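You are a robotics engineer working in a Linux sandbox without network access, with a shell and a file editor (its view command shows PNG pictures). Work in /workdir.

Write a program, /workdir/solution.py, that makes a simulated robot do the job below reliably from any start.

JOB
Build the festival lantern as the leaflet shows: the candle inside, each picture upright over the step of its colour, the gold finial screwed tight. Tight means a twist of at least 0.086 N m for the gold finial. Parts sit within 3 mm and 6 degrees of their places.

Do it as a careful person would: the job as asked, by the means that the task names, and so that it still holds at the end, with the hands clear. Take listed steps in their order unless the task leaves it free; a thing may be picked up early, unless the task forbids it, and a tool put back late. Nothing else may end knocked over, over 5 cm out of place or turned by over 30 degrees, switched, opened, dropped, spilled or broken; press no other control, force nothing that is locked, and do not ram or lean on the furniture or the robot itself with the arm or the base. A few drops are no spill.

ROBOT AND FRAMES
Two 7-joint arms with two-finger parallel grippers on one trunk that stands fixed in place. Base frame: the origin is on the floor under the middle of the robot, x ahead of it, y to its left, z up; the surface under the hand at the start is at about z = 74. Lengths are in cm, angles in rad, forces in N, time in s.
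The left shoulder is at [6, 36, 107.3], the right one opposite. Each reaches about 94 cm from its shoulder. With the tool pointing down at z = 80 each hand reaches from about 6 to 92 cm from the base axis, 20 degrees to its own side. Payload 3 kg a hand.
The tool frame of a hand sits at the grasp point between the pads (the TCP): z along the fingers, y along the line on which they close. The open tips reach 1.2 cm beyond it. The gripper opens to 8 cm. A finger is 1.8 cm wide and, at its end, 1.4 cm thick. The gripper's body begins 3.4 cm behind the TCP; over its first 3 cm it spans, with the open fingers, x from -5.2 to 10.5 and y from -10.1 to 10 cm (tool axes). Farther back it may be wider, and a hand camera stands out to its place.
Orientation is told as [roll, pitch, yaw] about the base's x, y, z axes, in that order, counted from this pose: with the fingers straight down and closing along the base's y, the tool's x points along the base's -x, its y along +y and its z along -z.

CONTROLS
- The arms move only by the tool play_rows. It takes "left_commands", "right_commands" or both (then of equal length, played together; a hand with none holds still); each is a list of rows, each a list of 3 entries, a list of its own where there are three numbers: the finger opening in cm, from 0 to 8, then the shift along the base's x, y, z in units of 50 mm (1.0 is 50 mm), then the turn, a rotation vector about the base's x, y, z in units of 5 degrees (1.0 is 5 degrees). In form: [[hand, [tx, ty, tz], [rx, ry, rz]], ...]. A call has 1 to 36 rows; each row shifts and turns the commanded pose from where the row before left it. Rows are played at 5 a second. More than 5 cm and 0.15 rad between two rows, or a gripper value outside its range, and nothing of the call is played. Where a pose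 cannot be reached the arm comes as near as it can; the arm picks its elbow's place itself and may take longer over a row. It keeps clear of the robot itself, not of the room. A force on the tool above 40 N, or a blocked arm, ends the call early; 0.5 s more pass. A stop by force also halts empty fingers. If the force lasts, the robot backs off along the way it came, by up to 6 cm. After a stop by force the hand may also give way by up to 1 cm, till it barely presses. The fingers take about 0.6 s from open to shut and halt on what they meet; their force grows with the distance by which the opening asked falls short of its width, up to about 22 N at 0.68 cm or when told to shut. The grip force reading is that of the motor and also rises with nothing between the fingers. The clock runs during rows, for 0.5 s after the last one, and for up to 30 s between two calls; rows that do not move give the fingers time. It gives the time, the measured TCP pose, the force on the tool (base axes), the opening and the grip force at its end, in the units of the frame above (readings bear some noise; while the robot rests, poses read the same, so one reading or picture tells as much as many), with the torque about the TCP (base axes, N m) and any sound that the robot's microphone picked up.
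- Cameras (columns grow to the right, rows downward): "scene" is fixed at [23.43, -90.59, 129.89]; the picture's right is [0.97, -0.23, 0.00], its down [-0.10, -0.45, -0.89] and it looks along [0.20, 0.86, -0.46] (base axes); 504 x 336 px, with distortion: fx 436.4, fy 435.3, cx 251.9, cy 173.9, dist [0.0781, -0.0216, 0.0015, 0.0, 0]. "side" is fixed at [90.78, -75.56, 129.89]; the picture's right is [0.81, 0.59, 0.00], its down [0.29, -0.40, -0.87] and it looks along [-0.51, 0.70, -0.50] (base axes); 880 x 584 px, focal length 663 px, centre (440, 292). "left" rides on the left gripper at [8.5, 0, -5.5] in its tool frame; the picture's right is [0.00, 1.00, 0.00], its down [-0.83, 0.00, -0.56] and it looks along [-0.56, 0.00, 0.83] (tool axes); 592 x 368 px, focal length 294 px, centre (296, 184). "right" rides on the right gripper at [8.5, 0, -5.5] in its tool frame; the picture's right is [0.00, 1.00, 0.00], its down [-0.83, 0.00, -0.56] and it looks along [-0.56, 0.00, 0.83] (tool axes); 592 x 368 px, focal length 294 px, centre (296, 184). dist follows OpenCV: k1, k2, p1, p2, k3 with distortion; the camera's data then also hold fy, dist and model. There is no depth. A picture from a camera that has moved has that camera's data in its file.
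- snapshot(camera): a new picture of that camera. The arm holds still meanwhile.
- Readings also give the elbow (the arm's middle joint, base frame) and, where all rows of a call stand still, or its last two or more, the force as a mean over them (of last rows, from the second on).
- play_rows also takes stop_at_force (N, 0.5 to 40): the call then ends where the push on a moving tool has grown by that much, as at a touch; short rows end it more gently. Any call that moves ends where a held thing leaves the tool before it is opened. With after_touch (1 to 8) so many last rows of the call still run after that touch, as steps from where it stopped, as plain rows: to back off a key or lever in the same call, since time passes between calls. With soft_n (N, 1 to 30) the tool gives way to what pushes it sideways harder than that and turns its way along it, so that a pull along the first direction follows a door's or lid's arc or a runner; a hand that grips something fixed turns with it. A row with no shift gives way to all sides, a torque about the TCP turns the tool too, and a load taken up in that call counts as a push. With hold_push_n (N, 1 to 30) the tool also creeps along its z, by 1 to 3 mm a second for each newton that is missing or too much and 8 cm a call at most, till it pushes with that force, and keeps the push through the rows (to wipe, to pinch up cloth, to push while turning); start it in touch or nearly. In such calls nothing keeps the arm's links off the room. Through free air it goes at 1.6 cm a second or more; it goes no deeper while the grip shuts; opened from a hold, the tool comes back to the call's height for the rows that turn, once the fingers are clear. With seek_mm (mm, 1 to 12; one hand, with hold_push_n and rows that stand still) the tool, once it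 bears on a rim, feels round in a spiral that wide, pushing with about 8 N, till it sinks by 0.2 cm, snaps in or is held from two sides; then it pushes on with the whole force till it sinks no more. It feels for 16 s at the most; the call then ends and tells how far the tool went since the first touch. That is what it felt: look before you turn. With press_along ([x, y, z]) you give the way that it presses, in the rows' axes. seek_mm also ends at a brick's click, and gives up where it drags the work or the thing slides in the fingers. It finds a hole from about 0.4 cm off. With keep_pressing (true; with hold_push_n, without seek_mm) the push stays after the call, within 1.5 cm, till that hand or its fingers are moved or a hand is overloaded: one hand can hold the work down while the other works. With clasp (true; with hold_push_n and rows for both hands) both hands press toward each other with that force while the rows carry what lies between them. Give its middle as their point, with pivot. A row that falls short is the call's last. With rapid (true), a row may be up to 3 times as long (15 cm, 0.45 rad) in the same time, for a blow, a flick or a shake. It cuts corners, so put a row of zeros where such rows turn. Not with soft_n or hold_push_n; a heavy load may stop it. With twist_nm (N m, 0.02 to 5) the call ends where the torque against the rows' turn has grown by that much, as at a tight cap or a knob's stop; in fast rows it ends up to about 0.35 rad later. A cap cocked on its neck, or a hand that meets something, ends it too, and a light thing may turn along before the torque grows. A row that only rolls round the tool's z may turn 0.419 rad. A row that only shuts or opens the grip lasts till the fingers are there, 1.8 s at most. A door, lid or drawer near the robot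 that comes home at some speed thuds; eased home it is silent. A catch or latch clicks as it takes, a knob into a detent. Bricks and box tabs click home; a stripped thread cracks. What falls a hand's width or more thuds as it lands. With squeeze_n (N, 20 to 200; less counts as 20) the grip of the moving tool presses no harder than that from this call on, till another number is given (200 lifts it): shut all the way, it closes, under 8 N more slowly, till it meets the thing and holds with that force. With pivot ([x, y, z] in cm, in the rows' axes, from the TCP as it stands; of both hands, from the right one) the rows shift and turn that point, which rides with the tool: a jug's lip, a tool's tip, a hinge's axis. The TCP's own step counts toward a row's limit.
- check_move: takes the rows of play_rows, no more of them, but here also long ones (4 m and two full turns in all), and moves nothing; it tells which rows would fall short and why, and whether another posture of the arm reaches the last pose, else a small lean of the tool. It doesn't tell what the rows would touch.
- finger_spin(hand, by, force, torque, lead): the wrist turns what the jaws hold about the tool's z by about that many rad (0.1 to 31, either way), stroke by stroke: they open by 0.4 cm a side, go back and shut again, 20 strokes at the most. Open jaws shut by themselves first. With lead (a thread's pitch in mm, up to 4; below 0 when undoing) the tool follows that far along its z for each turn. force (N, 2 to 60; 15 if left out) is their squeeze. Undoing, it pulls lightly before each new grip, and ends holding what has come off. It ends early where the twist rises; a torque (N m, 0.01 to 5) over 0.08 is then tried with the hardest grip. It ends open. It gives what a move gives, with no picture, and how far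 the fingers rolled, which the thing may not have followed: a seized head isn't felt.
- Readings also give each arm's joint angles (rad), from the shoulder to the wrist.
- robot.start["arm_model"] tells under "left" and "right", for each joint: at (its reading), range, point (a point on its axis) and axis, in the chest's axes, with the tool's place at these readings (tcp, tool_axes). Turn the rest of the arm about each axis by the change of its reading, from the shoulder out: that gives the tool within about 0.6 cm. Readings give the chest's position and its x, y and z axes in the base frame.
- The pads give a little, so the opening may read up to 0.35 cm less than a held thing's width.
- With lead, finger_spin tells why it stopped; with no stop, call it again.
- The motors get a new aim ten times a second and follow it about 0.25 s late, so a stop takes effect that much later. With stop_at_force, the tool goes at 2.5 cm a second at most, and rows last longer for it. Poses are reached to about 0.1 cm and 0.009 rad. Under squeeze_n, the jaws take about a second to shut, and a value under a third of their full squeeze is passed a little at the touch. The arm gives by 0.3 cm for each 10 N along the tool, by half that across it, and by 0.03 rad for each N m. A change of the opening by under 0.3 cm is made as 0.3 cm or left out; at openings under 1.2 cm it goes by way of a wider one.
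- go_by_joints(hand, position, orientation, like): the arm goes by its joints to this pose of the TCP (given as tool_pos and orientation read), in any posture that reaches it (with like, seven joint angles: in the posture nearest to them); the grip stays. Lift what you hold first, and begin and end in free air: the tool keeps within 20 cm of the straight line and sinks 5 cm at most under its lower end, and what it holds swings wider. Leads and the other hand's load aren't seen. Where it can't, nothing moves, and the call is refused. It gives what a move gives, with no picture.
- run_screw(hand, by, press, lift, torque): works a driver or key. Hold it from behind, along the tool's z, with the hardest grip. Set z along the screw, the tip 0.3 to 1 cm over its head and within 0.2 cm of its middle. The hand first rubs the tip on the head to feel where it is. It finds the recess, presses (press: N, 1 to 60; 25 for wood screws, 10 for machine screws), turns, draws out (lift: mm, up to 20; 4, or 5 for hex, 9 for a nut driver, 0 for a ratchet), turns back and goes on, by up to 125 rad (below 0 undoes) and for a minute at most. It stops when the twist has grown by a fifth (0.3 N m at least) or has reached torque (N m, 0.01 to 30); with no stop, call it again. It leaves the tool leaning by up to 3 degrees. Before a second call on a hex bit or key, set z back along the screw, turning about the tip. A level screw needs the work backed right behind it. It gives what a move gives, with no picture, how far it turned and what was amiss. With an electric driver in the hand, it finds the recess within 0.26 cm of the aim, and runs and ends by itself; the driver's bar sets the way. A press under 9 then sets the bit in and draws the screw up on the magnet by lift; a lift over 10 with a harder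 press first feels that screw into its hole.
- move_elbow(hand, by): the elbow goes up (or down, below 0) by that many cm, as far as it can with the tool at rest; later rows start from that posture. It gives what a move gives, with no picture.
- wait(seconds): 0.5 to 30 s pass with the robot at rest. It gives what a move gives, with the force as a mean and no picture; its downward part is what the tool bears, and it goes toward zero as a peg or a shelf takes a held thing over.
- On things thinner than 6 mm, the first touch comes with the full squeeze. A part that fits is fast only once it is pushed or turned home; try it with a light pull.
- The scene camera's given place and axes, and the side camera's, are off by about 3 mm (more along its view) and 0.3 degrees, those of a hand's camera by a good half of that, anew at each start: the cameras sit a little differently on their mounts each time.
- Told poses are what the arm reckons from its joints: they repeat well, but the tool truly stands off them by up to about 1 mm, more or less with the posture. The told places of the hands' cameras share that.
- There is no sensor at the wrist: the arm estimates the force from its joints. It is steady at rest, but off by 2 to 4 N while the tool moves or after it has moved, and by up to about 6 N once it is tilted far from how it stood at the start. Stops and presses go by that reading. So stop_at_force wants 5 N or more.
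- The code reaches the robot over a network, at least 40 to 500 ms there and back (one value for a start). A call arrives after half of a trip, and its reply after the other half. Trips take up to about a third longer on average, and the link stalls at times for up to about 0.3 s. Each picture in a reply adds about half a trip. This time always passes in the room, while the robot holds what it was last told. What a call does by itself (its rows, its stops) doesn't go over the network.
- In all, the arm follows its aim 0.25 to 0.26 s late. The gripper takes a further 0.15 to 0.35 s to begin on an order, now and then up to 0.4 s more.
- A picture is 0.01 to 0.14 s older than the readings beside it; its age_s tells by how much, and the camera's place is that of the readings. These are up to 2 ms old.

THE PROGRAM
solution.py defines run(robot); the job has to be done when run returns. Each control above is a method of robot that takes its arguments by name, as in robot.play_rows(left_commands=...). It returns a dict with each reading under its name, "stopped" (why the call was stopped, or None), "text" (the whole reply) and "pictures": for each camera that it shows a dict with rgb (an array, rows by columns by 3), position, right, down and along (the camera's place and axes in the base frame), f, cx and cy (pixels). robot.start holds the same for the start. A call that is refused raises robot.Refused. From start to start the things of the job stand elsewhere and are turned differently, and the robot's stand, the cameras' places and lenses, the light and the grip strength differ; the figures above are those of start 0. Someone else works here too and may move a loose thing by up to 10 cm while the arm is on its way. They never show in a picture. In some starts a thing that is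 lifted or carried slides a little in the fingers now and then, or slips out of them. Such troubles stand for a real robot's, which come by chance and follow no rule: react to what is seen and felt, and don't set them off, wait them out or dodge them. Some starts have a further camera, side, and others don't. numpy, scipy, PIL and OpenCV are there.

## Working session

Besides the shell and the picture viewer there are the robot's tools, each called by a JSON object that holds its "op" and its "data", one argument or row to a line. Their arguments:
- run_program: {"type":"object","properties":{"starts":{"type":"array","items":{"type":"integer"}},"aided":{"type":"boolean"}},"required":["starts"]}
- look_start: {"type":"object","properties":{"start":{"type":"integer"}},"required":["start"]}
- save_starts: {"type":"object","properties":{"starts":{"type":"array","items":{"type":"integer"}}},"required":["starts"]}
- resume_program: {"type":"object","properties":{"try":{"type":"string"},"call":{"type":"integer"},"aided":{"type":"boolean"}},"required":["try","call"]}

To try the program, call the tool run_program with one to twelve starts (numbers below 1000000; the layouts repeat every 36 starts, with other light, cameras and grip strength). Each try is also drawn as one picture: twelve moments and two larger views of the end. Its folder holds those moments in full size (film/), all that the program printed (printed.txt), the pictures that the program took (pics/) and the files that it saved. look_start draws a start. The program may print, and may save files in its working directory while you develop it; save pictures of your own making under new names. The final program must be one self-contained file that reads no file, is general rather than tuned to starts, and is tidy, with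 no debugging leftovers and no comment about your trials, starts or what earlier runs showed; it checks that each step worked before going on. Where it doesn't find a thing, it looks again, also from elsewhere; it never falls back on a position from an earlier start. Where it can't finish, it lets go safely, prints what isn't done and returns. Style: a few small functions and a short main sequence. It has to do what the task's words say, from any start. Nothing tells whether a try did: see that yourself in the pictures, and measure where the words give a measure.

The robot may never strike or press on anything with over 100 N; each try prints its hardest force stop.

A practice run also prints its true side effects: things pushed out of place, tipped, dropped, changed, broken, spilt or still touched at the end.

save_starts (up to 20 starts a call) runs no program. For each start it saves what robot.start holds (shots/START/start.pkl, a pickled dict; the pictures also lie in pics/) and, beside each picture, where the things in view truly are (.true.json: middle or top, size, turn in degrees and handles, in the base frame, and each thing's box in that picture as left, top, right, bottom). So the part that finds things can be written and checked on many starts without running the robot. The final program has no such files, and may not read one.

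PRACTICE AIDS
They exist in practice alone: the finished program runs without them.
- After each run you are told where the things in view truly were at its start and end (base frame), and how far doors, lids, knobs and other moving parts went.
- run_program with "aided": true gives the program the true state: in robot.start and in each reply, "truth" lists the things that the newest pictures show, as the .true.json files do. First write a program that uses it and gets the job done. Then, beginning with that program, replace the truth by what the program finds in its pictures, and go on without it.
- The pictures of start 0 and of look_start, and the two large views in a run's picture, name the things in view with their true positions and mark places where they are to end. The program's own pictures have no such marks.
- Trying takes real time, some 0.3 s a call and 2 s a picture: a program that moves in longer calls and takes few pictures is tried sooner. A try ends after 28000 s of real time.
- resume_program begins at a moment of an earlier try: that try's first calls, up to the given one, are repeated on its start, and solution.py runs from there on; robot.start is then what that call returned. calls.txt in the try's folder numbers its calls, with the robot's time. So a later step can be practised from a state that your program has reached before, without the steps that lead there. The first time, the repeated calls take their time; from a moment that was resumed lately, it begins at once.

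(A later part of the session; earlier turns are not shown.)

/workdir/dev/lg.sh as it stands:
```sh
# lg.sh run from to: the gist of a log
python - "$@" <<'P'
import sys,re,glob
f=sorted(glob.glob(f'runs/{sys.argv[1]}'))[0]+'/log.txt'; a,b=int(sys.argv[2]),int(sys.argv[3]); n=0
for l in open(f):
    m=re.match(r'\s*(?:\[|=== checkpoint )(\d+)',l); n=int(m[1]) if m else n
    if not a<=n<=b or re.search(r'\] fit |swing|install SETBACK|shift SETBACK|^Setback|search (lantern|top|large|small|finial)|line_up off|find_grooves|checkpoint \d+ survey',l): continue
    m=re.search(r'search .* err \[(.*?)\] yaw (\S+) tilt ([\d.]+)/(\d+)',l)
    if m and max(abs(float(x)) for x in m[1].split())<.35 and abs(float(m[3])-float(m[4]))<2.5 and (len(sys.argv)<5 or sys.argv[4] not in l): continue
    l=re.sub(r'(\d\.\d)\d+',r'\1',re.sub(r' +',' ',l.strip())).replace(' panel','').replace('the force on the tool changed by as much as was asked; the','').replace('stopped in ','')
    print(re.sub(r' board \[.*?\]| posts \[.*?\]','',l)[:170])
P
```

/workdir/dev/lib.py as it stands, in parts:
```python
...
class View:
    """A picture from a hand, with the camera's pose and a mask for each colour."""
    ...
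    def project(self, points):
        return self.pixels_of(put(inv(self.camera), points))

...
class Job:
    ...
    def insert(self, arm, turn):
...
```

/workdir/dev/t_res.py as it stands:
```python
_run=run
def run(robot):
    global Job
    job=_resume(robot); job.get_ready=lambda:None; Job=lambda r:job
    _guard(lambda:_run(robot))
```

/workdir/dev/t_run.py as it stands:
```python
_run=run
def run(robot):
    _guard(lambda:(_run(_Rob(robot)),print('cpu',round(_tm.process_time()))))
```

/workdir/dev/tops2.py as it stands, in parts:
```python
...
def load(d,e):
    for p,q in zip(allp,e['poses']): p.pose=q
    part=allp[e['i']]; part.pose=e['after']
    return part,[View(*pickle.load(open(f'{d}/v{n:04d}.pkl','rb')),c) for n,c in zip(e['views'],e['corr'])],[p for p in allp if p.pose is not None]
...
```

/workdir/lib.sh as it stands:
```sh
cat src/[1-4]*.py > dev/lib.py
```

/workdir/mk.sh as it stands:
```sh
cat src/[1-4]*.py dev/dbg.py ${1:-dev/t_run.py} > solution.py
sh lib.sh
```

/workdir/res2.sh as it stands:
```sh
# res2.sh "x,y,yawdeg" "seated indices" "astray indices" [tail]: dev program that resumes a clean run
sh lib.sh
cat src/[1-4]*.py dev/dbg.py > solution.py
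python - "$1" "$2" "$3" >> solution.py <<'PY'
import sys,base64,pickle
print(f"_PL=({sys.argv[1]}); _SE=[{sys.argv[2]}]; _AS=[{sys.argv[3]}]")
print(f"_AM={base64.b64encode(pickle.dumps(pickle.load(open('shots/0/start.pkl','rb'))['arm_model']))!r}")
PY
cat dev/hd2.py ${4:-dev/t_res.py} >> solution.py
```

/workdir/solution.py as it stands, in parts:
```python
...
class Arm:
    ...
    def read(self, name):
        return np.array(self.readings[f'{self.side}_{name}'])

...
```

```bash
cd /workdir && cat dev/dbg.py dev/hd2.py dev/g.sh dev/pv.py; ls runs/066_start47 runs/066_start47/pics | head -80; grep -n -i "wall\|leaflet" runs/066_start47/log.txt | head
```

```text
# ---- development only
import pickle as _pk, time as _tm, functools as _ft
np.set_printoptions(precision=3,suppress=True,linewidth=200)
_N=[0]; _pic=[0]
import builtins as _bi
def print(*a,**k):
    with open('log.txt','a') as f: _bi.print(*a,file=f)
    if not str(a[0]).startswith(('   [','[','===')): _bi.print(*a)
class _Rob:
    def __init__(s,r): s._r=r; s.start=r.start; s.Refused=r.Refused
    def __getattr__(s,n):
        f=getattr(s._r,n)
        def g(**k):
            r=f(**k); _N[0]+=1
            if n=='check_move' and 'short' in r['text']: print(f'   [{_N[0]}] check:',r['text'][:150])
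            if r.get('stopped'): print(f'   [{_N[0]}] STOP',r['stopped'][:90],[(r.get(h+'_wrist_force'),r.get(h+'_tool_pos')) for h in('left','right') if h+'_commands' in k],r.get('sound'))
            if n=='go_by_joints': print(f'   [{_N[0]}] swing',k['hand'],r[k['hand']+'_elbow'],'moved',round(norm(np.array(k['position'])-r[k['hand']+'_tool_pos']),2))
            if n=='finger_spin' or 'twist_nm' in k or 'seek_mm' in k: print(f'[{_N[0]}]',n,r.get('stopped'),r.get('fingers rolled'),r.get('strokes'),[r.get(k['hand']+x) for x in('_tool_pos','_wrist_force')] if 'hand' in k else '')
            return r
        return g
def _tw(T): return np.r_[T[:3,3],turn_of(T)]
_fit=fit; _insearch=[0]; _shots={}
def fit(part,views,scene,spread,*a,**k):
    p0=part.pose; r=_fit(part,views,scene,spread,*a,**k)
    if not _insearch[0] and not np.array_equal(spread,GRIPPED): _told(part,views,scene,p0)
    return r
_mh=Job.measure_hold
def _mh2(s,arm):
    v=_mh(s,arm); _told(arm.load,[v],s.scene(),v.tool@inv(arm.grasp),' (held)'); return v
Job.measure_hold=_mh2
def _told(part,views,scene,p0,tag=''):
    m,n=outline_match(part,views,scene); e=misses(views,[nearest_edges(v,part,scene,DETAIL[-1]) for v in views],part.pose)
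    print(f'   [{_N[0]}] fit {part.name}{tag} d={_tw(inv(p0)@part.pose)} out={m:.2f}/{n} det={(abs(e)<.5).mean() if len(e) else 0:.2f}/{len(e)}'+_true(part))
    _keep(part,views,scene,p0)
def _keep(part,views,scene,p0):
    if part.name in('lantern','board'): return
    _shots.setdefault(_N[0],[]).append(dict(name=part.name,i=([_job.plinth]+_job.parts).index(part),before=p0,after=part.pose,poses=[p.pose for p in [_job.plinth]+_job.parts],views=[v.n for v in views],corr=[inv(v.told)@v.camera for v in views]))
_search=search
def search(part,views,scene,*a,**k):
    _insearch[0]=1; p0=part.pose; s=_search(part,views,scene,*a,**k); _insearch[0]=0
    print(f'   [{_N[0]}] search {part.name} {s:.2f} at {part.middle()} tilt {np.degrees(tilt_of(part.pose)):.1f} yaw {np.degrees(lean_and_yaw(part.pose)[1]):.1f}'+_true(part)); _keep(part,views,scene,p0); return s
_truth=[None]
def _true(part):
    th=_truth[0]
    if not th: return ''
    if isinstance(th,dict): th=th.get('things',[])
    key={'top frame':'frame'}.get(part.name,part.name).replace(' panel',' picture')
    c=[t for t in th if key in t['name'] and 'centre' in t]
    if not c: return ''
    t=min(c,key=lambda t:norm(np.array(t['centre'])-part.middle()))
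    return f" | err {(part.middle()-t['centre']).round(2)} yaw {np.degrees(wrap(lean_and_yaw(part.pose)[1]-np.radians(t['yaw']),QUARTER)):.1f} tilt {np.degrees(tilt_of(part.pose)):.1f}/{t['tilt']}"
_look=Arm.look; _views={}
def _look2(s):
    r=s.robot.snapshot(camera=s.side); p=r['pictures'][s.side]; v=View(p,float(s.read('finger_gap')),s.correction); v.n=_N[0]; p=dict(p,truth=r.get('truth')); _truth[0]=r.get('truth')
    _pk.dump((p,float(s.read('finger_gap'))),open(f'v{v.n:04d}.pkl','wb')); return v
Arm.look=_look2
def _log(cls,name,show):
    f=getattr(cls,name,None)
    if f is None: return
    def g(s,*a,**k):
        try: r=f(s,*a,**k)
        except Setback as e: print(f'[{_N[0]}] {name} SETBACK {e}'); raise
        t=show(s,r,*a)
        if t: print(f'[{_N[0]}] {name}',t)
        return r
    setattr(cls,name,g)
def _desc(a,T): c=a.coordinates(T); return f'{c[:3].round(1)} lean {np.degrees(norm(c[3:6])):.0f} yaw {np.degrees(c[6]):.0f} strain {a.strain(T):.1f}'
_log(Job,'plan',lambda s,r,p,g,*a:f'{p.name}: none' if not r else f'{p.name}: {r[0].side} take {_desc(r[0],p.pose@r[1])} give {_desc(r[0],r[2]@r[1])}')
def _elb(a):
    c=np.cross(a.wrist(a.tool())-a.shoulder,(0,0,1)); return (a.read('elbow')-a.shoulder)@c/norm(c)
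_cross=Job.cross
def _cross2(s,a,g):
    _cross(s,a,g); d=apart(a.tool(),g)
    if d[0]>0.4 or d[1]>0.03 or abs(_elb(a))>6: print(f'   [{_N[0]}] cross {a.side} short {d[0]:.2f} {d[1]:.2f} elbow {_elb(a):.1f} {a.read("elbow")} at {_desc(a,a.tool())}')
Job.cross=_cross2
def _posts():
    th=_truth[0] or []
    if isinstance(th,dict): th=th.get('things',[])
    return [t['tilt'] for t in th if 'post' in t['name']]
_log(Job,'find_grooves',lambda s,r,*a:f'posts {_posts()}')
_log(Arm,'calibrate',lambda a,r:f'{_tw(a.correction)}')
_log(Job,'pick',lambda s,r,a,*x:f"gap {a.read('finger_gap')} force {a.read('grip_force')}")
_log(Job,'line_up',lambda s,r,a,t:f"off {_tw(inv(s.seat_of(a.load)@t)@a.load.pose)} f {a.read('wrist_force')}")
_log(Job,'lower',lambda s,r,a,*x:f"left {r:.2f} f {a.read('wrist_force')} posts {_posts()}")
_log(Job,'check_seated',lambda s,r,a,p:f"{p.name} {_tw(inv(s.plinth.pose@p.seat)@p.pose)}")
_log(Job,'confirm',lambda s,r,a,p,h:f'{p.name} {_tw(inv(s.seat_of(p))@p.pose)}')
_log(Job,'fell_home',lambda s,r,p:r and p.name)
_log(Job,'set_down',lambda s,r,a,p:'done')
_log(Job,'inspect',lambda s,r,p:f"{p.name} at {p.middle()} tilt {np.degrees(tilt_of(p.pose)):.0f} slope {np.degrees(np.arccos(abs(p.pose[2,1]))):.0f} board {_tw(s.board.pose)}"+_true(p))
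_log(Job,'on_thread',lambda s,r,a:f'{r} f {a.read("wrist_force")}')
_dr=drift
def drift(a,b,h):
    r=_dr(a,b,h); print(f'[{_N[0]}] drift {r:.1f} for',(b.tool-a.tool)[:3,3]); return r
_log(Job,'find_surroundings',lambda s,r,v:f'leaflet {_tw(s.leaflet.pose)} wall {s.wall:.1f}')
_log(Job,'scoop',lambda s,r,p:r and 'done')
_log(Job,'make_room',lambda s,r,p:f'{r}')
_log(Job,'clear_lane',lambda s,r,p,f,l:r and f'to {l[-1]}')
_log(Job,'retrieve',lambda s,r,p:_ckpt('shifted '+p.name))
_sc=scooping
def scooping(h,l,s,b,c):
    r=_sc(h,l,s,b,c)
    if c>1: print(f'[{_N[0]}] scooping length {l} slope {h[2,1]:.2f} across {h[:2,1]} z {r[0][1][2,3]*10:.1f}')
    return r
_tr=Arm.trace
def _tr2(a,s,p): print(f'[{_N[0]}] trace from z {s[2,3]*10:.1f} to {p[0][1][2,3]*10:.1f} f',a.read('wrist_force')); return _tr(a,s,p)
Arm.trace=_tr2
_log(Job,'plough',lambda s,r,a,sd,p,q:f'{q.name} along {p.name}')
_log(Job,'lift',lambda s,r,a,p,g:f"gap {a.read('finger_gap')}" if p.lies() else '')
_log(Job,'drag',lambda s,r,p:f'{r} to {put(inv(s.board.pose),p.middle())}')
_log(Job,'tighten',lambda s,r,p:f'tight {_tw(inv(s.seat_of(p))@p.pose)}')
_log(Job,'survey',lambda s,r:_ckpt('survey'))
_log(Job,'install',lambda s,r,p:_ckpt(p.name))
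def _ckpt(tag):
    _pk.dump(dict(n=_N[0],poses=[(p.pose,p.seated,p.home) for p in [_job.plinth]+_job.parts],board=_job.board.pose,leaflet=_job.leaflet.pose,wall=_job.wall,corr=[a.correction for a in _job.arms],op=[a.opening for a in _job.arms]),open(f'ck{_N[0]:04d}.pkl','wb')); print(f'=== checkpoint {_N[0]} {tag}')
    _pk.dump(_shots,open('shots.pkl','wb'))
def _load(job,f):
    c=_pk.load(open(f,'rb')); _N[0]=c['n']; job.board.pose=c.get('board'); job.wall=c.get('wall',job.board.pose[1,3]+54); job.leaflet.pose=c.get('leaflet',job.board.pose@pose((22,22,-1.2)))
    for p,(a,b,st) in zip([job.plinth]+job.parts,c['poses']): p.pose,p.seated,p.home=a,b,st
    for a,x,o in zip(job.arms,c['corr'],c['op']): a.correction,a.opening=x,o
_init=Job.__init__
def _init2(s,robot):
    global _job; _job=s; _init(s,robot)
Job.__init__=_init2
_catch=Exception
def _guard(f):
    import traceback
    try: f()
    except _catch as e: print('CRASH',repr(e)[:200],[(t.name,t.lineno) for t in traceback.extract_tb(e.__traceback__)][-4:])
    finally: _pk.dump(_shots,open('shots.pkl','wb'))
def _resume(robot):
    import base64
    r=_Rob(robot); r.start=dict(robot.start); r.start.update({k:v for k,v in robot.wait(seconds=0.5).items() if k!='pictures'})
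    if 'arm_model' not in r.start: r.start['arm_model']=_pk.loads(base64.b64decode(_AM))
    job=Job(r)
    for a in job.arms: a.move(at_height(a.tool(),110)); a.grip(8); a.calibrate()
    job.plinth.pose=pose((*_PL[:2],BOARD))@spin(np.radians(_PL[2]))
    for k in _SE: p=job.parts[k]; p.seated=True; p.pose=job.plinth.pose@p.seat; p.home=np.eye(4)
    for k in _AS: job.parts[k].home=np.eye(4)
    return job
sh dev/lg.sh $1 $2 $3 | sed 's/ | err \[[^]]*\] yaw [^ ]* tilt/ |/; s/ strain / s/g; s/ hand): *c\? */ /; s/\] None//' | cut -c1-130 | grep -v "checkpoint\|lower left -\?0.[0123]\|pick gap\|set_down done\|scoop done\|: none\|retrieve SETBACK\|scoop SETBACK\|pick SETBACK\|check_seated\|search "
# pv.py run n[:x0,y0,x1,y1] ...: montage of saved views
import sys,glob,pickle,cv2,numpy as np
d=sorted(glob.glob(f'runs/{sys.argv[1]}*'))[0]; ims=[]; fs=sorted(glob.glob(d+'/v*.pkl'))
for a in sys.argv[2:]:
    n,_,c=a.partition(':'); f=min(fs,key=lambda f:abs(int(f[-8:-4])-int(n))); im=np.array(pickle.load(open(f,'rb'))[0]['rgb'])
    if c: x0,y0,x1,y1=map(int,c.split(',')); im=im[y0:y1,x0:x1]
    im=cv2.resize(im,(592,368),interpolation=cv2.INTER_CUBIC); cv2.putText(im,f[-8:-4],(5,20),0,.7,(255,0,0),2); ims.append(im)
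if len(ims)%2: ims.append(ims[0]*0)
cv2.imwrite('dev/a.png',np.vstack([np.hstack(ims[k:k+2]) for k in range(0,len(ims),2)])[...,::-1])
runs/066_start47:
calls.txt
ck0016.pkl
ck0055.pkl
ck0091.pkl
film
film.png
log.txt
pics
printed.txt
shots.pkl
solution.py
v0003.pkl
v0006.pkl
v0009.pkl
v0011.pkl
v0014.pkl
v0016.pkl
v0018.pkl
v0020.pkl
v0024.pkl
v0026.pkl
v0031.pkl
v0035.pkl
v0037.pkl
v0040.pkl
v0043.pkl
v0046.pkl
v0049.pkl
v0052.pkl
v0059.pkl
v0061.pkl
v0065.pkl
v0067.pkl
v0071.pkl
v0073.pkl
v0076.pkl
v0078.pkl
v0080.pkl
v0082.pkl
v0085.pkl
v0087.pkl
v0091.pkl

runs/066_start47/pics:
294_right.json
294_right.png
298_left.json
298_left.png
301_right.json
301_right.png
304_left.json
304_left.png
306_left.json
306_left.png
309_right.json
309_right.png
311_right.json
311_right.png
314_right.json
314_right.png
316_right.json
316_right.png
320_right.json
320_right.png
322_right.json
322_right.png
328_right.json
328_right.png
332_right.json
332_right.png
334_right.json
334_right.png
337_right.json
337_right.png
340_right.json
340_right.png
343_right.json
343_right.png
346_right.json
5:[16] find_surroundings leaflet [72.554 23.655 74.     0.     0.     0.24 ] wall 68.7
```

```bash
cd /workdir && python dev/pv.py 066_start47 9 11 14 16; head -20 runs/066_start47/log.txt; cat dev/h9.py
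```

```text
[3] calibrate [-0.123  0.174  0.     0.     0.     0.   ]
[6] calibrate [ 0.027 -0.108  0.258  0.     0.     0.   ]
   [16] fit board d=[ 0.038 -0.349 -0.031 -0.     0.001 -0.013] out=0.71/278 det=0.52/1236
   [16] fit board d=[ 0.017  0.004 -0.034 -0.     0.    -0.001] out=0.71/278 det=0.52/1238
[16] find_surroundings leaflet [72.554 23.655 74.     0.     0.     0.24 ] wall 68.7
   [16] search lantern 1.30 at [54.269  2.81  82.091] tilt 0.1 yaw 87.6
   [16] search large roof 1.61 at [ 58.541 -18.86   76.603] tilt 0.2 yaw 91.9
   [16] search top frame 1.66 at [53.535 24.102 79.397] tilt 0.3 yaw 8.8
   [16] search small roof 1.18 at [59.672 45.316 75.462] tilt 0.2 yaw 78.8
   [16] search finial 1.55 at [29.023 21.984 76.258] tilt 23.8 yaw -4.0
   [16] search purple panel 1.11 at [ 38.163 -17.922  77.14 ] tilt 87.7 yaw -93.4
   [16] search blue panel 1.29 at [ 37.138 -11.846  80.413] tilt 0.3 yaw -0.6
   [16] search yellow panel 1.67 at [37.484 -6.178 80.422] tilt 0.3 yaw -0.6
=== checkpoint 16 survey
   [20] search purple panel 1.66 at [ 38.245 -17.938  76.854] tilt 88.4 yaw -90.4
   [20] fit board d=[-0.194 -0.073 -0.007  0.001 -0.     0.004] out=0.90/86 det=0.75/332
[20] inspect purple panel at [ 38.245 -17.938  76.854] tilt 88 slope 2 board [47.359  9.584 75.2    0.     0.    -0.009]
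[20] plan purple panel: none
[20] scooping length 10.5 slope 0.03 across [-1.    -0.002] z 796.2
   [25] STOP stopped in row 15 (right hand): the force on the tool changed by as much as was asked; the [([-2.6, -0.7, -0.3], [34.87, -17.97, 79.52])] None
import sys,glob,re,pickle,json,time
sys.path.insert(0,'dev')
import numpy as np
np.set_printoptions(precision=1,suppress=True,linewidth=200)
import lib as L
from lib import *
for run in sorted(glob.glob('runs/060*')+glob.glob('runs/058*')+glob.glob('runs/047*')):
    s=int(run.split('start')[1])%36; th={}
    for f in glob.glob(f'shots/{s}/pics/*.true.json'):
        d=json.load(open(f)); d=d.get('things',d) if isinstance(d,dict) else d
        for t in d: th[t['name']]=t
    c=pickle.load(open(sorted(glob.glob(run+'/ck*.pkl'))[0],'rb')); board=make_kit()[0]; board.pose=c['board']
    views=[View(*pickle.load(open(f,'rb')),c['corr'][k//2]) for k,f in enumerate(sorted(glob.glob(run+'/v*.pkl'))[2:6])]
    t0=time.process_time(); b=find_bounds(board,views); t0=time.process_time()-t0
    sh=b[1:,:3]; mid=sh[sh[:,2]<99].mean(0); e=sh[14]-sh[0]; l=th.get('lantern leaflet')
    wy=b[0,1]-998.5*board.pose[1,1]
    print(run[5:],f'wall {wy:.1f} rel {wy-board.pose[1,3]:.0f} leaflet',mid,round(np.degrees(np.arctan2(e[1],e[0]))-180),l and (mid[:2]-l['centre'][:2],l['yaw']),f'{t0:.1f}s')
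```

View /workdir/dev/a.png

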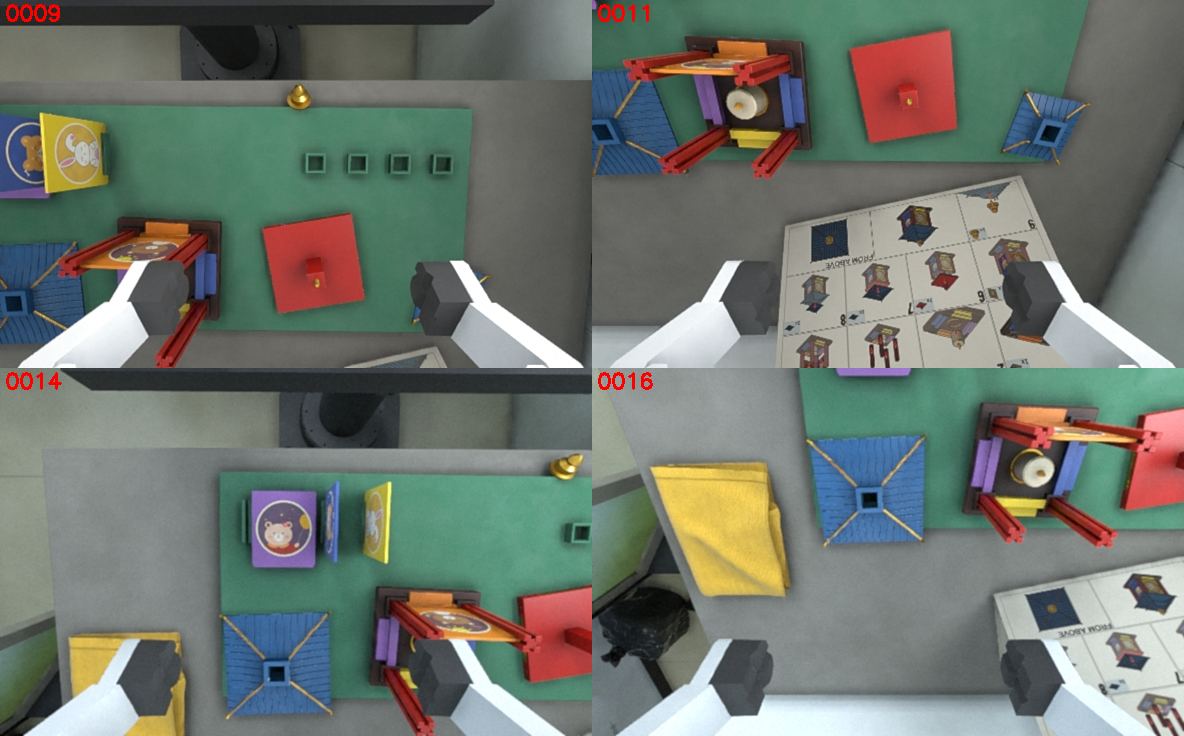

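```bash
cd /workdir && sh lib.sh; cat > dev/h10.py <<'E'
import sys,glob,pickle
sys.path.insert(0,'dev')
import numpy as np, cv2
from lib import *
run=sorted(glob.glob(f'runs/{sys.argv[1]}*'))[0]
c=pickle.load(open(sorted(glob.glob(run+'/ck*.pkl'))[0],'rb'))
views=[View(*pickle.load(open(f,'rb')),c['corr'][k//2]) for k,f in enumerate(sorted(glob.glob(run+'/v*.pkl'))[2:6])]
ims=[]
for v in views[:2]:
    im=np.uint8(v.image).copy()
    for y,col in((c['wall'],(255,0,0)),(62.5,(0,0,255))):
        for p in v.project(np.array([(x,y,74) for x in range(30,90,2)])): cv2.circle(im,tuple(np.int32(p)),1,col,-1)
    ims.append(im)
cv2.imwrite('dev/a.png',cv2.resize(np.hstack(ims),None,fx=1.3,fy=1.3)[...,::-1])
E
python dev/h10.py 066_start47
```

```text
(no output)
```

View /workdir/dev/a.png

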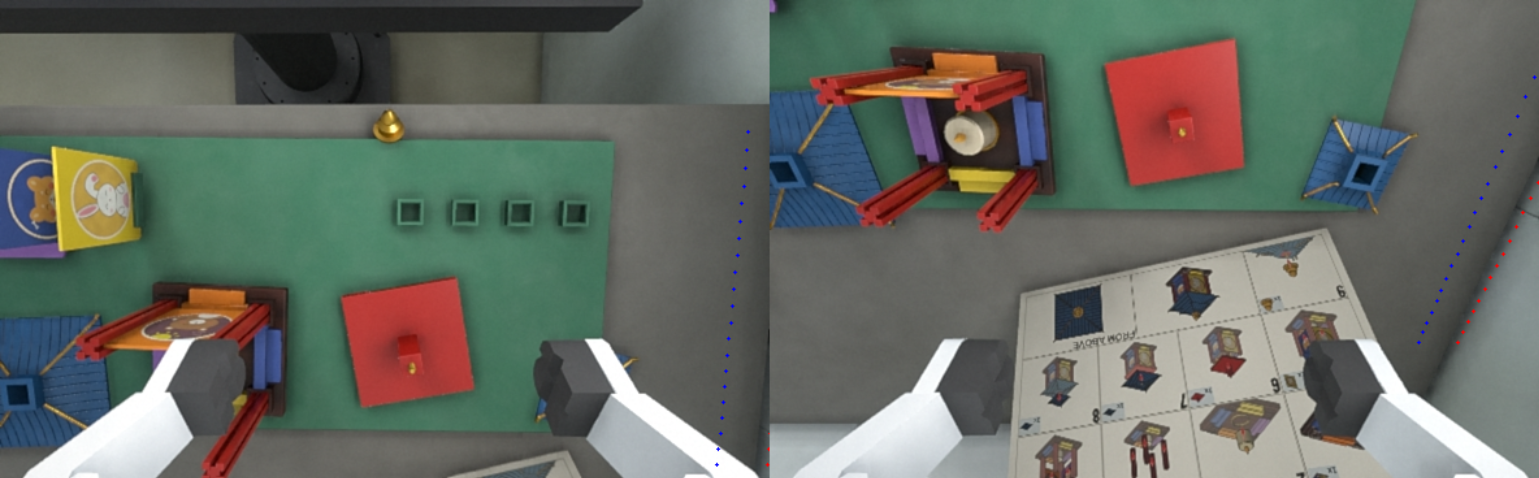

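```bash
cd /workdir && cat runs/064_start53/printed.txt | head -30; sed -n 190,215p runs/064_start53/calls.txt | cut -c1-200; echo; cat runs/064_start54/printed.txt | head; sed -n 405,425p runs/064_start54/calls.txt | cut -c1-200
```

```text
Setback: the post left the fingers.
Setback: no hand can take the post.
Setback: no hand can take the post.
Setback: no hand can take the post.
Setback: no hand can take the post.
Setback: no hand can take the post.
Setback: no hand can take the post.
Setback: no hand can take the post.
Setback: no hand can take the post.
Setback: no hand can take the post.
Setback: no hand can take the post.
Setback: no hand can take the post.
Not done: these parts are not in their places: post, purple panel, orange panel, blue panel, yellow panel, top frame, large roof, small roof, finial.
Not done: the finial is not tight.
190 399.6 s snapshot
191 401.3 s play_rows
192 401.6 s snapshot
193 408.7 s play_rows
194 409.0 s snapshot
195 411.4 s play_rows
196 411.7 s snapshot
197 416.1 s play_rows
198 420.1 s play_rows
199 420.5 s snapshot
200 423.6 s play_rows
201 424.0 s snapshot
202 456.4 s play_rows
203 460.6 s play_rows
204 460.9 s snapshot
205 463.3 s play_rows
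206 463.6 s snapshot
207 471.1 s play_rows
208 471.4 s snapshot
209 475.3 s play_rows
210 475.7 s snapshot
211 479.8 s play_rows
212 483.3 s play_rows
213 483.7 s snapshot
214 488.4 s play_rows
215 488.7 s snapshot

Setback: the post left the fingers.
Setback: the small roof left the fingers.
Setback: the small roof is not where it was.
Setback: no hand can take the small roof.
Setback: no hand can take the small roof.
Setback: no hand can take the small roof.
Setback: no hand can take the small roof.
Setback: no hand can take the small roof.
Setback: no hand can take the small roof.
Setback: no hand can take the small roof.
405 753.8 s snapshot
406 759.0 s play_rows
407 759.2 s snapshot
408 762.2 s play_rows
409 762.5 s snapshot
410 767.5 s play_rows
411 771.4 s play_rows
412 771.6 s snapshot
413 774.6 s play_rows
414 774.8 s snapshot
415 804.9 s play_rows
416 809.2 s play_rows
417 809.4 s snapshot
418 810.8 s play_rows
419 811.0 s snapshot
420 817.9 s play_rows
421 818.1 s snapshot
422 821.7 s play_rows
423 822.0 s snapshot
424 825.8 s play_rows
425 828.5 s play_rows
```

View /workdir/runs/064_start53/film.png

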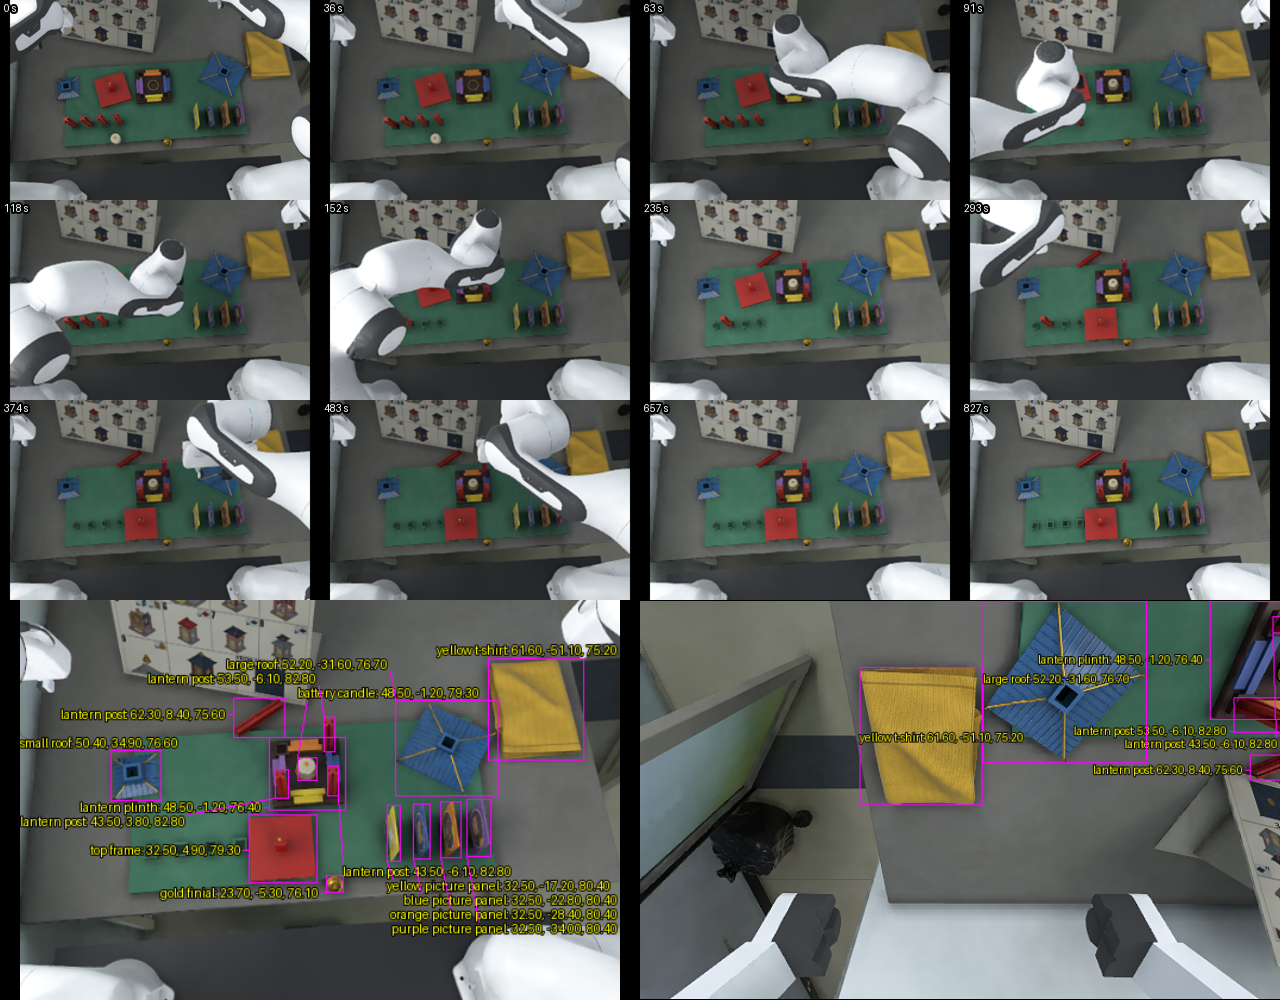

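```bash
cd /workdir && sh res2.sh "48.5,-1.2,-90" "0,1,2,4" "3" dev/t_r4.py; tail -20 solution.py | cut -c1-150
```

```text
_AM=b'gASVrQYAAAAAAAB9lCiMBGxlZnSUfZQojAJhdJRdlChHP9gjjaPCEYhHv78YqG1x82JHP7ggxJul41RHQAFWu5jH4oJHP4oXbdrO7g9HP/GDxLCemN1HP93Heaa1Cw9ljAVyYW5nZZRdlChd
def _resume(robot):
    import base64
    r=_Rob(robot); r.start=dict(robot.start); r.start.update({k:v for k,v in robot.wait(seconds=0.5).items() if k!='pictures'})
    if 'arm_model' not in r.start: r.start['arm_model']=_pk.loads(base64.b64decode(_AM))
    job=Job(r)
    for a in job.arms: a.move(at_height(a.tool(),110)); a.grip(8); a.calibrate()
    job.plinth.pose=pose((*_PL[:2],BOARD))@spin(np.radians(_PL[2]))
    for k in _SE: p=job.parts[k]; p.seated=True; p.pose=job.plinth.pose@p.seat; p.home=np.eye(4)
    for k in _AS: job.parts[k].home=np.eye(4)
    return job
# resume, and stop once the astray part is in its seat
_run=run
def run(robot):
    global Job,TRIES
    TRIES=4
    job=_resume(robot); job.get_ready=lambda:None; J=Job; Job=lambda r:job
    due=job.due; job.due=lambda:[] if all(job.parts[k].seated for k in _AS) else due()
    job.tighten=lambda f:None
    _guard(lambda:_run(robot))
```

{"op": "resume_program", "data": {
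  "try": "064_start53",
  "call": 202
}}

```text
start 53: the program ran to its end; ended at 633 s after 93 calls; force stops 0; side effects: none; picture: runs/067_start53/film.png
truly, at the start (base frame, cm): lantern plinth middle [48.5, -1.2, 76.4], turned -90.0 degrees; battery candle middle [26.8, 15.0, 77.8], turned -103.0 degrees; lantern post middle [33.5, 31.3, 81.4], turned -90.0 degrees; lantern post middle [33.5, 25.3, 81.4], turned -90.0 degrees; lantern post middle [33.5, 19.3, 81.4], turned -90.0 degrees; lantern post middle [33.5, 13.3, 81.4], turned -90.0 degrees; yellow picture panel middle [32.5, -17.2, 80.4], turned 0.0 degrees; blue picture panel middle [32.5, -22.8, 80.4], turned 0.0 degrees; orange picture panel middle [32.5, -28.4, 80.4], turned 0.0 degrees; purple picture panel middle [32.5, -34.0, 80.4], turned 0.0 degrees; top frame middle [48.1, 16.1, 79.3], turned -76.0 degrees; large roof middle [52.2, -31.6, 76.7], turned 147.0 degrees; small roof middle [50.4, 34.9, 76.6], turned -85.0 degrees; gold finial middle [23.8, -5.3, 76.2], turned -112.0 degrees; lantern leaflet middle [79.8, 15.8, 87.3], turned -105.0 degrees; yellow t-shirt middle [61.6, -51.1, 75.2], its own corners (two of the hem, then the upper outer ends) [[49.1, -44.0, 74.2], [50.4, -43.7, 75.2], [59.2, -52.2, 75.6], [59.7, -53.8, 74.5]], the middle of its top edge [51.9, -58.3, 74.9], 25% lying open
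truly, at the end (base frame, cm): lantern plinth middle [48.5, -1.2, 76.4], turned -90.0 degrees; battery candle middle [48.5, -1.2, 79.3], turned -70.0 degrees; lantern post middle [53.5, 3.9, 82.8], turned 90.0 degrees; lantern post middle [43.5, 3.8, 82.8], turned -180.0 degrees; lantern post middle [53.5, -6.1, 82.8], turned -90.0 degrees; lantern post middle [43.5, -6.1, 82.8], turned -90.0 degrees; yellow picture panel middle [32.5, -17.2, 80.4], turned 0.0 degrees; blue picture panel middle [32.5, -22.8, 80.4], turned 0.0 degrees; orange picture panel middle [32.5, -28.4, 80.4], turned 0.0 degrees; purple picture panel middle [32.5, -34.0, 80.4], turned 0.0 degrees; top frame middle [32.5, 4.9, 79.3], turned -90.0 degrees; large roof middle [52.2, -31.6, 76.7], turned 147.0 degrees; small roof middle [50.4, 34.9, 76.6], turned -85.0 degrees; gold finial middle [23.7, -5.3, 76.1], turned -111.0 degrees; yellow t-shirt middle [61.6, -51.1, 75.2], its own corners (two of the hem, then the upper outer ends) [[49.1, -44.0, 74.2], [50.4, -43.7, 75.2], [59.2, -52.2, 75.6], [59.7, -53.8, 74.5]], the middle of its top edge [51.9, -58.3, 74.9], 25% lying open
Not done: these parts are not in their places: purple panel, orange panel, blue panel, yellow panel, top frame, large roof, small roof, finial.
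Not done: the finial is not tight.
```

```bash
cd /workdir && sh dev/g.sh 067_start53 0 200 | head -40; sh res2.sh "57,0,-90" "0,1,2,3,4,5,6,7,8,9,10" "11" dev/t_r4.py
```

```text
[3] calibrate [-0.0 0.1 0.3 0. 0. 0. ]
[6] calibrate [-0.1 -0.0 0.2 0. 0. 0. ]
[15] find_surroundings leaflet [70.5 17.8 74. 0. 0. -0.2 ] wall 57.9
[20] inspect post at [62.3 8.2 75.4] tilt 83 slope 10
[21] plan post: left take [63.8 6.2 75.4] lean 0 yaw -32 s0.0 give [47.5 14.6 76.8] lean 0 yaw -92 s0.0
[34] lift gap 1.8
[46] inspect post at [47.6 17.3 76.0] tilt 89 slope 1
[47] plan post: left take [47.8 20.1 77.1] lean 23 yaw -93 s1.0 give [41. 28. 84.1] lean 66 yaw -60 s8.4
[58] lift gap 1.7
[70] inspect post at [40.3 28.7 81.3] tilt 0 slope 90
[71] plan post: left take [40.4 28.7 86.7] lean 0 yaw -59 s0.3 give [53.5 3.9 88.9] lean 0 yaw -90 s0.0
Not done: these parts are not in their places: purple, orange, blue, yellow, top frame, large roof, small roof, finial.
Not done: the finial is not tight.
```

{"op": "resume_program", "data": {
  "try": "064_start54",
  "call": 415
}}

```text
start 54: the program ran to its end; ended at 912 s after 49 calls; force stops 0; side effects: none; picture: runs/068_start54/film.png
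truly, at the start (base frame, cm): lantern plinth middle [57.0, 0.0, 76.4], turned -90.0 degrees; battery candle middle [39.4, 0.1, 77.8], turned 75.0 degrees; lantern post middle [41.8, 32.4, 81.4], turned -90.0 degrees; lantern post middle [41.8, 26.4, 81.4], turned -90.0 degrees; lantern post middle [41.9, 20.4, 81.4], turned -90.0 degrees; lantern post middle [41.9, 14.4, 81.4], turned -90.0 degrees; yellow picture panel middle [41.1, -16.1, 80.4], turned 0.0 degrees; blue picture panel middle [41.1, -21.7, 80.4], turned 0.0 degrees; orange picture panel middle [41.2, -27.3, 80.4], turned 0.0 degrees; purple picture panel middle [41.2, -32.9, 80.4], turned 0.0 degrees; top frame middle [53.3, 18.7, 79.3], turned -157.0 degrees; large roof middle [62.4, -22.5, 76.7], turned 79.0 degrees; small roof middle [61.1, 36.6, 76.6], turned 51.0 degrees; gold finial middle [38.8, -11.2, 76.8], turned -75.0 degrees; green craft board middle [51.0, 0.0, 75.3], turned -90.0 degrees; lantern leaflet middle [87.5, 27.1, 87.3], turned -96.0 degrees
truly, at the end (base frame, cm): lantern plinth middle [57.0, 0.0, 76.4], turned -90.0 degrees; battery candle middle [57.0, 0.0, 79.3], turned 35.0 degrees; lantern post middle [62.0, 5.0, 82.8], turned -89.0 degrees; lantern post middle [52.0, 5.0, 82.8], turned 91.0 degrees; lantern post middle [62.0, -4.9, 82.8], turned -92.0 degrees; lantern post middle [52.0, -5.0, 82.8], turned -93.0 degrees; yellow picture panel middle [52.1, 0.0, 82.8], turned 90.0 degrees; blue picture panel middle [57.1, -5.0, 82.8], turned 1.0 degrees; orange picture panel middle [62.0, 0.1, 82.8], turned 90.0 degrees; purple picture panel middle [57.1, 5.0, 82.8], turned 1.0 degrees; top frame middle [57.0, 0.0, 92.4], turned 180.0 degrees; large roof middle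 [57.0, 0.0, 91.1], turned 90.0 degrees; small roof middle [57.0, 0.1, 94.0], turned -90.0 degrees; gold finial middle [38.8, -11.2, 76.8], turned -75.0 degrees
Not done: these parts are not in their places: finial.
Not done: the finial is not tight.
```

```bash
cd /workdir && cp -r src src_068 && sh mk.sh && python -c "import ast;ast.parse(open('solution.py').read())"
```

```text
(no output)
```

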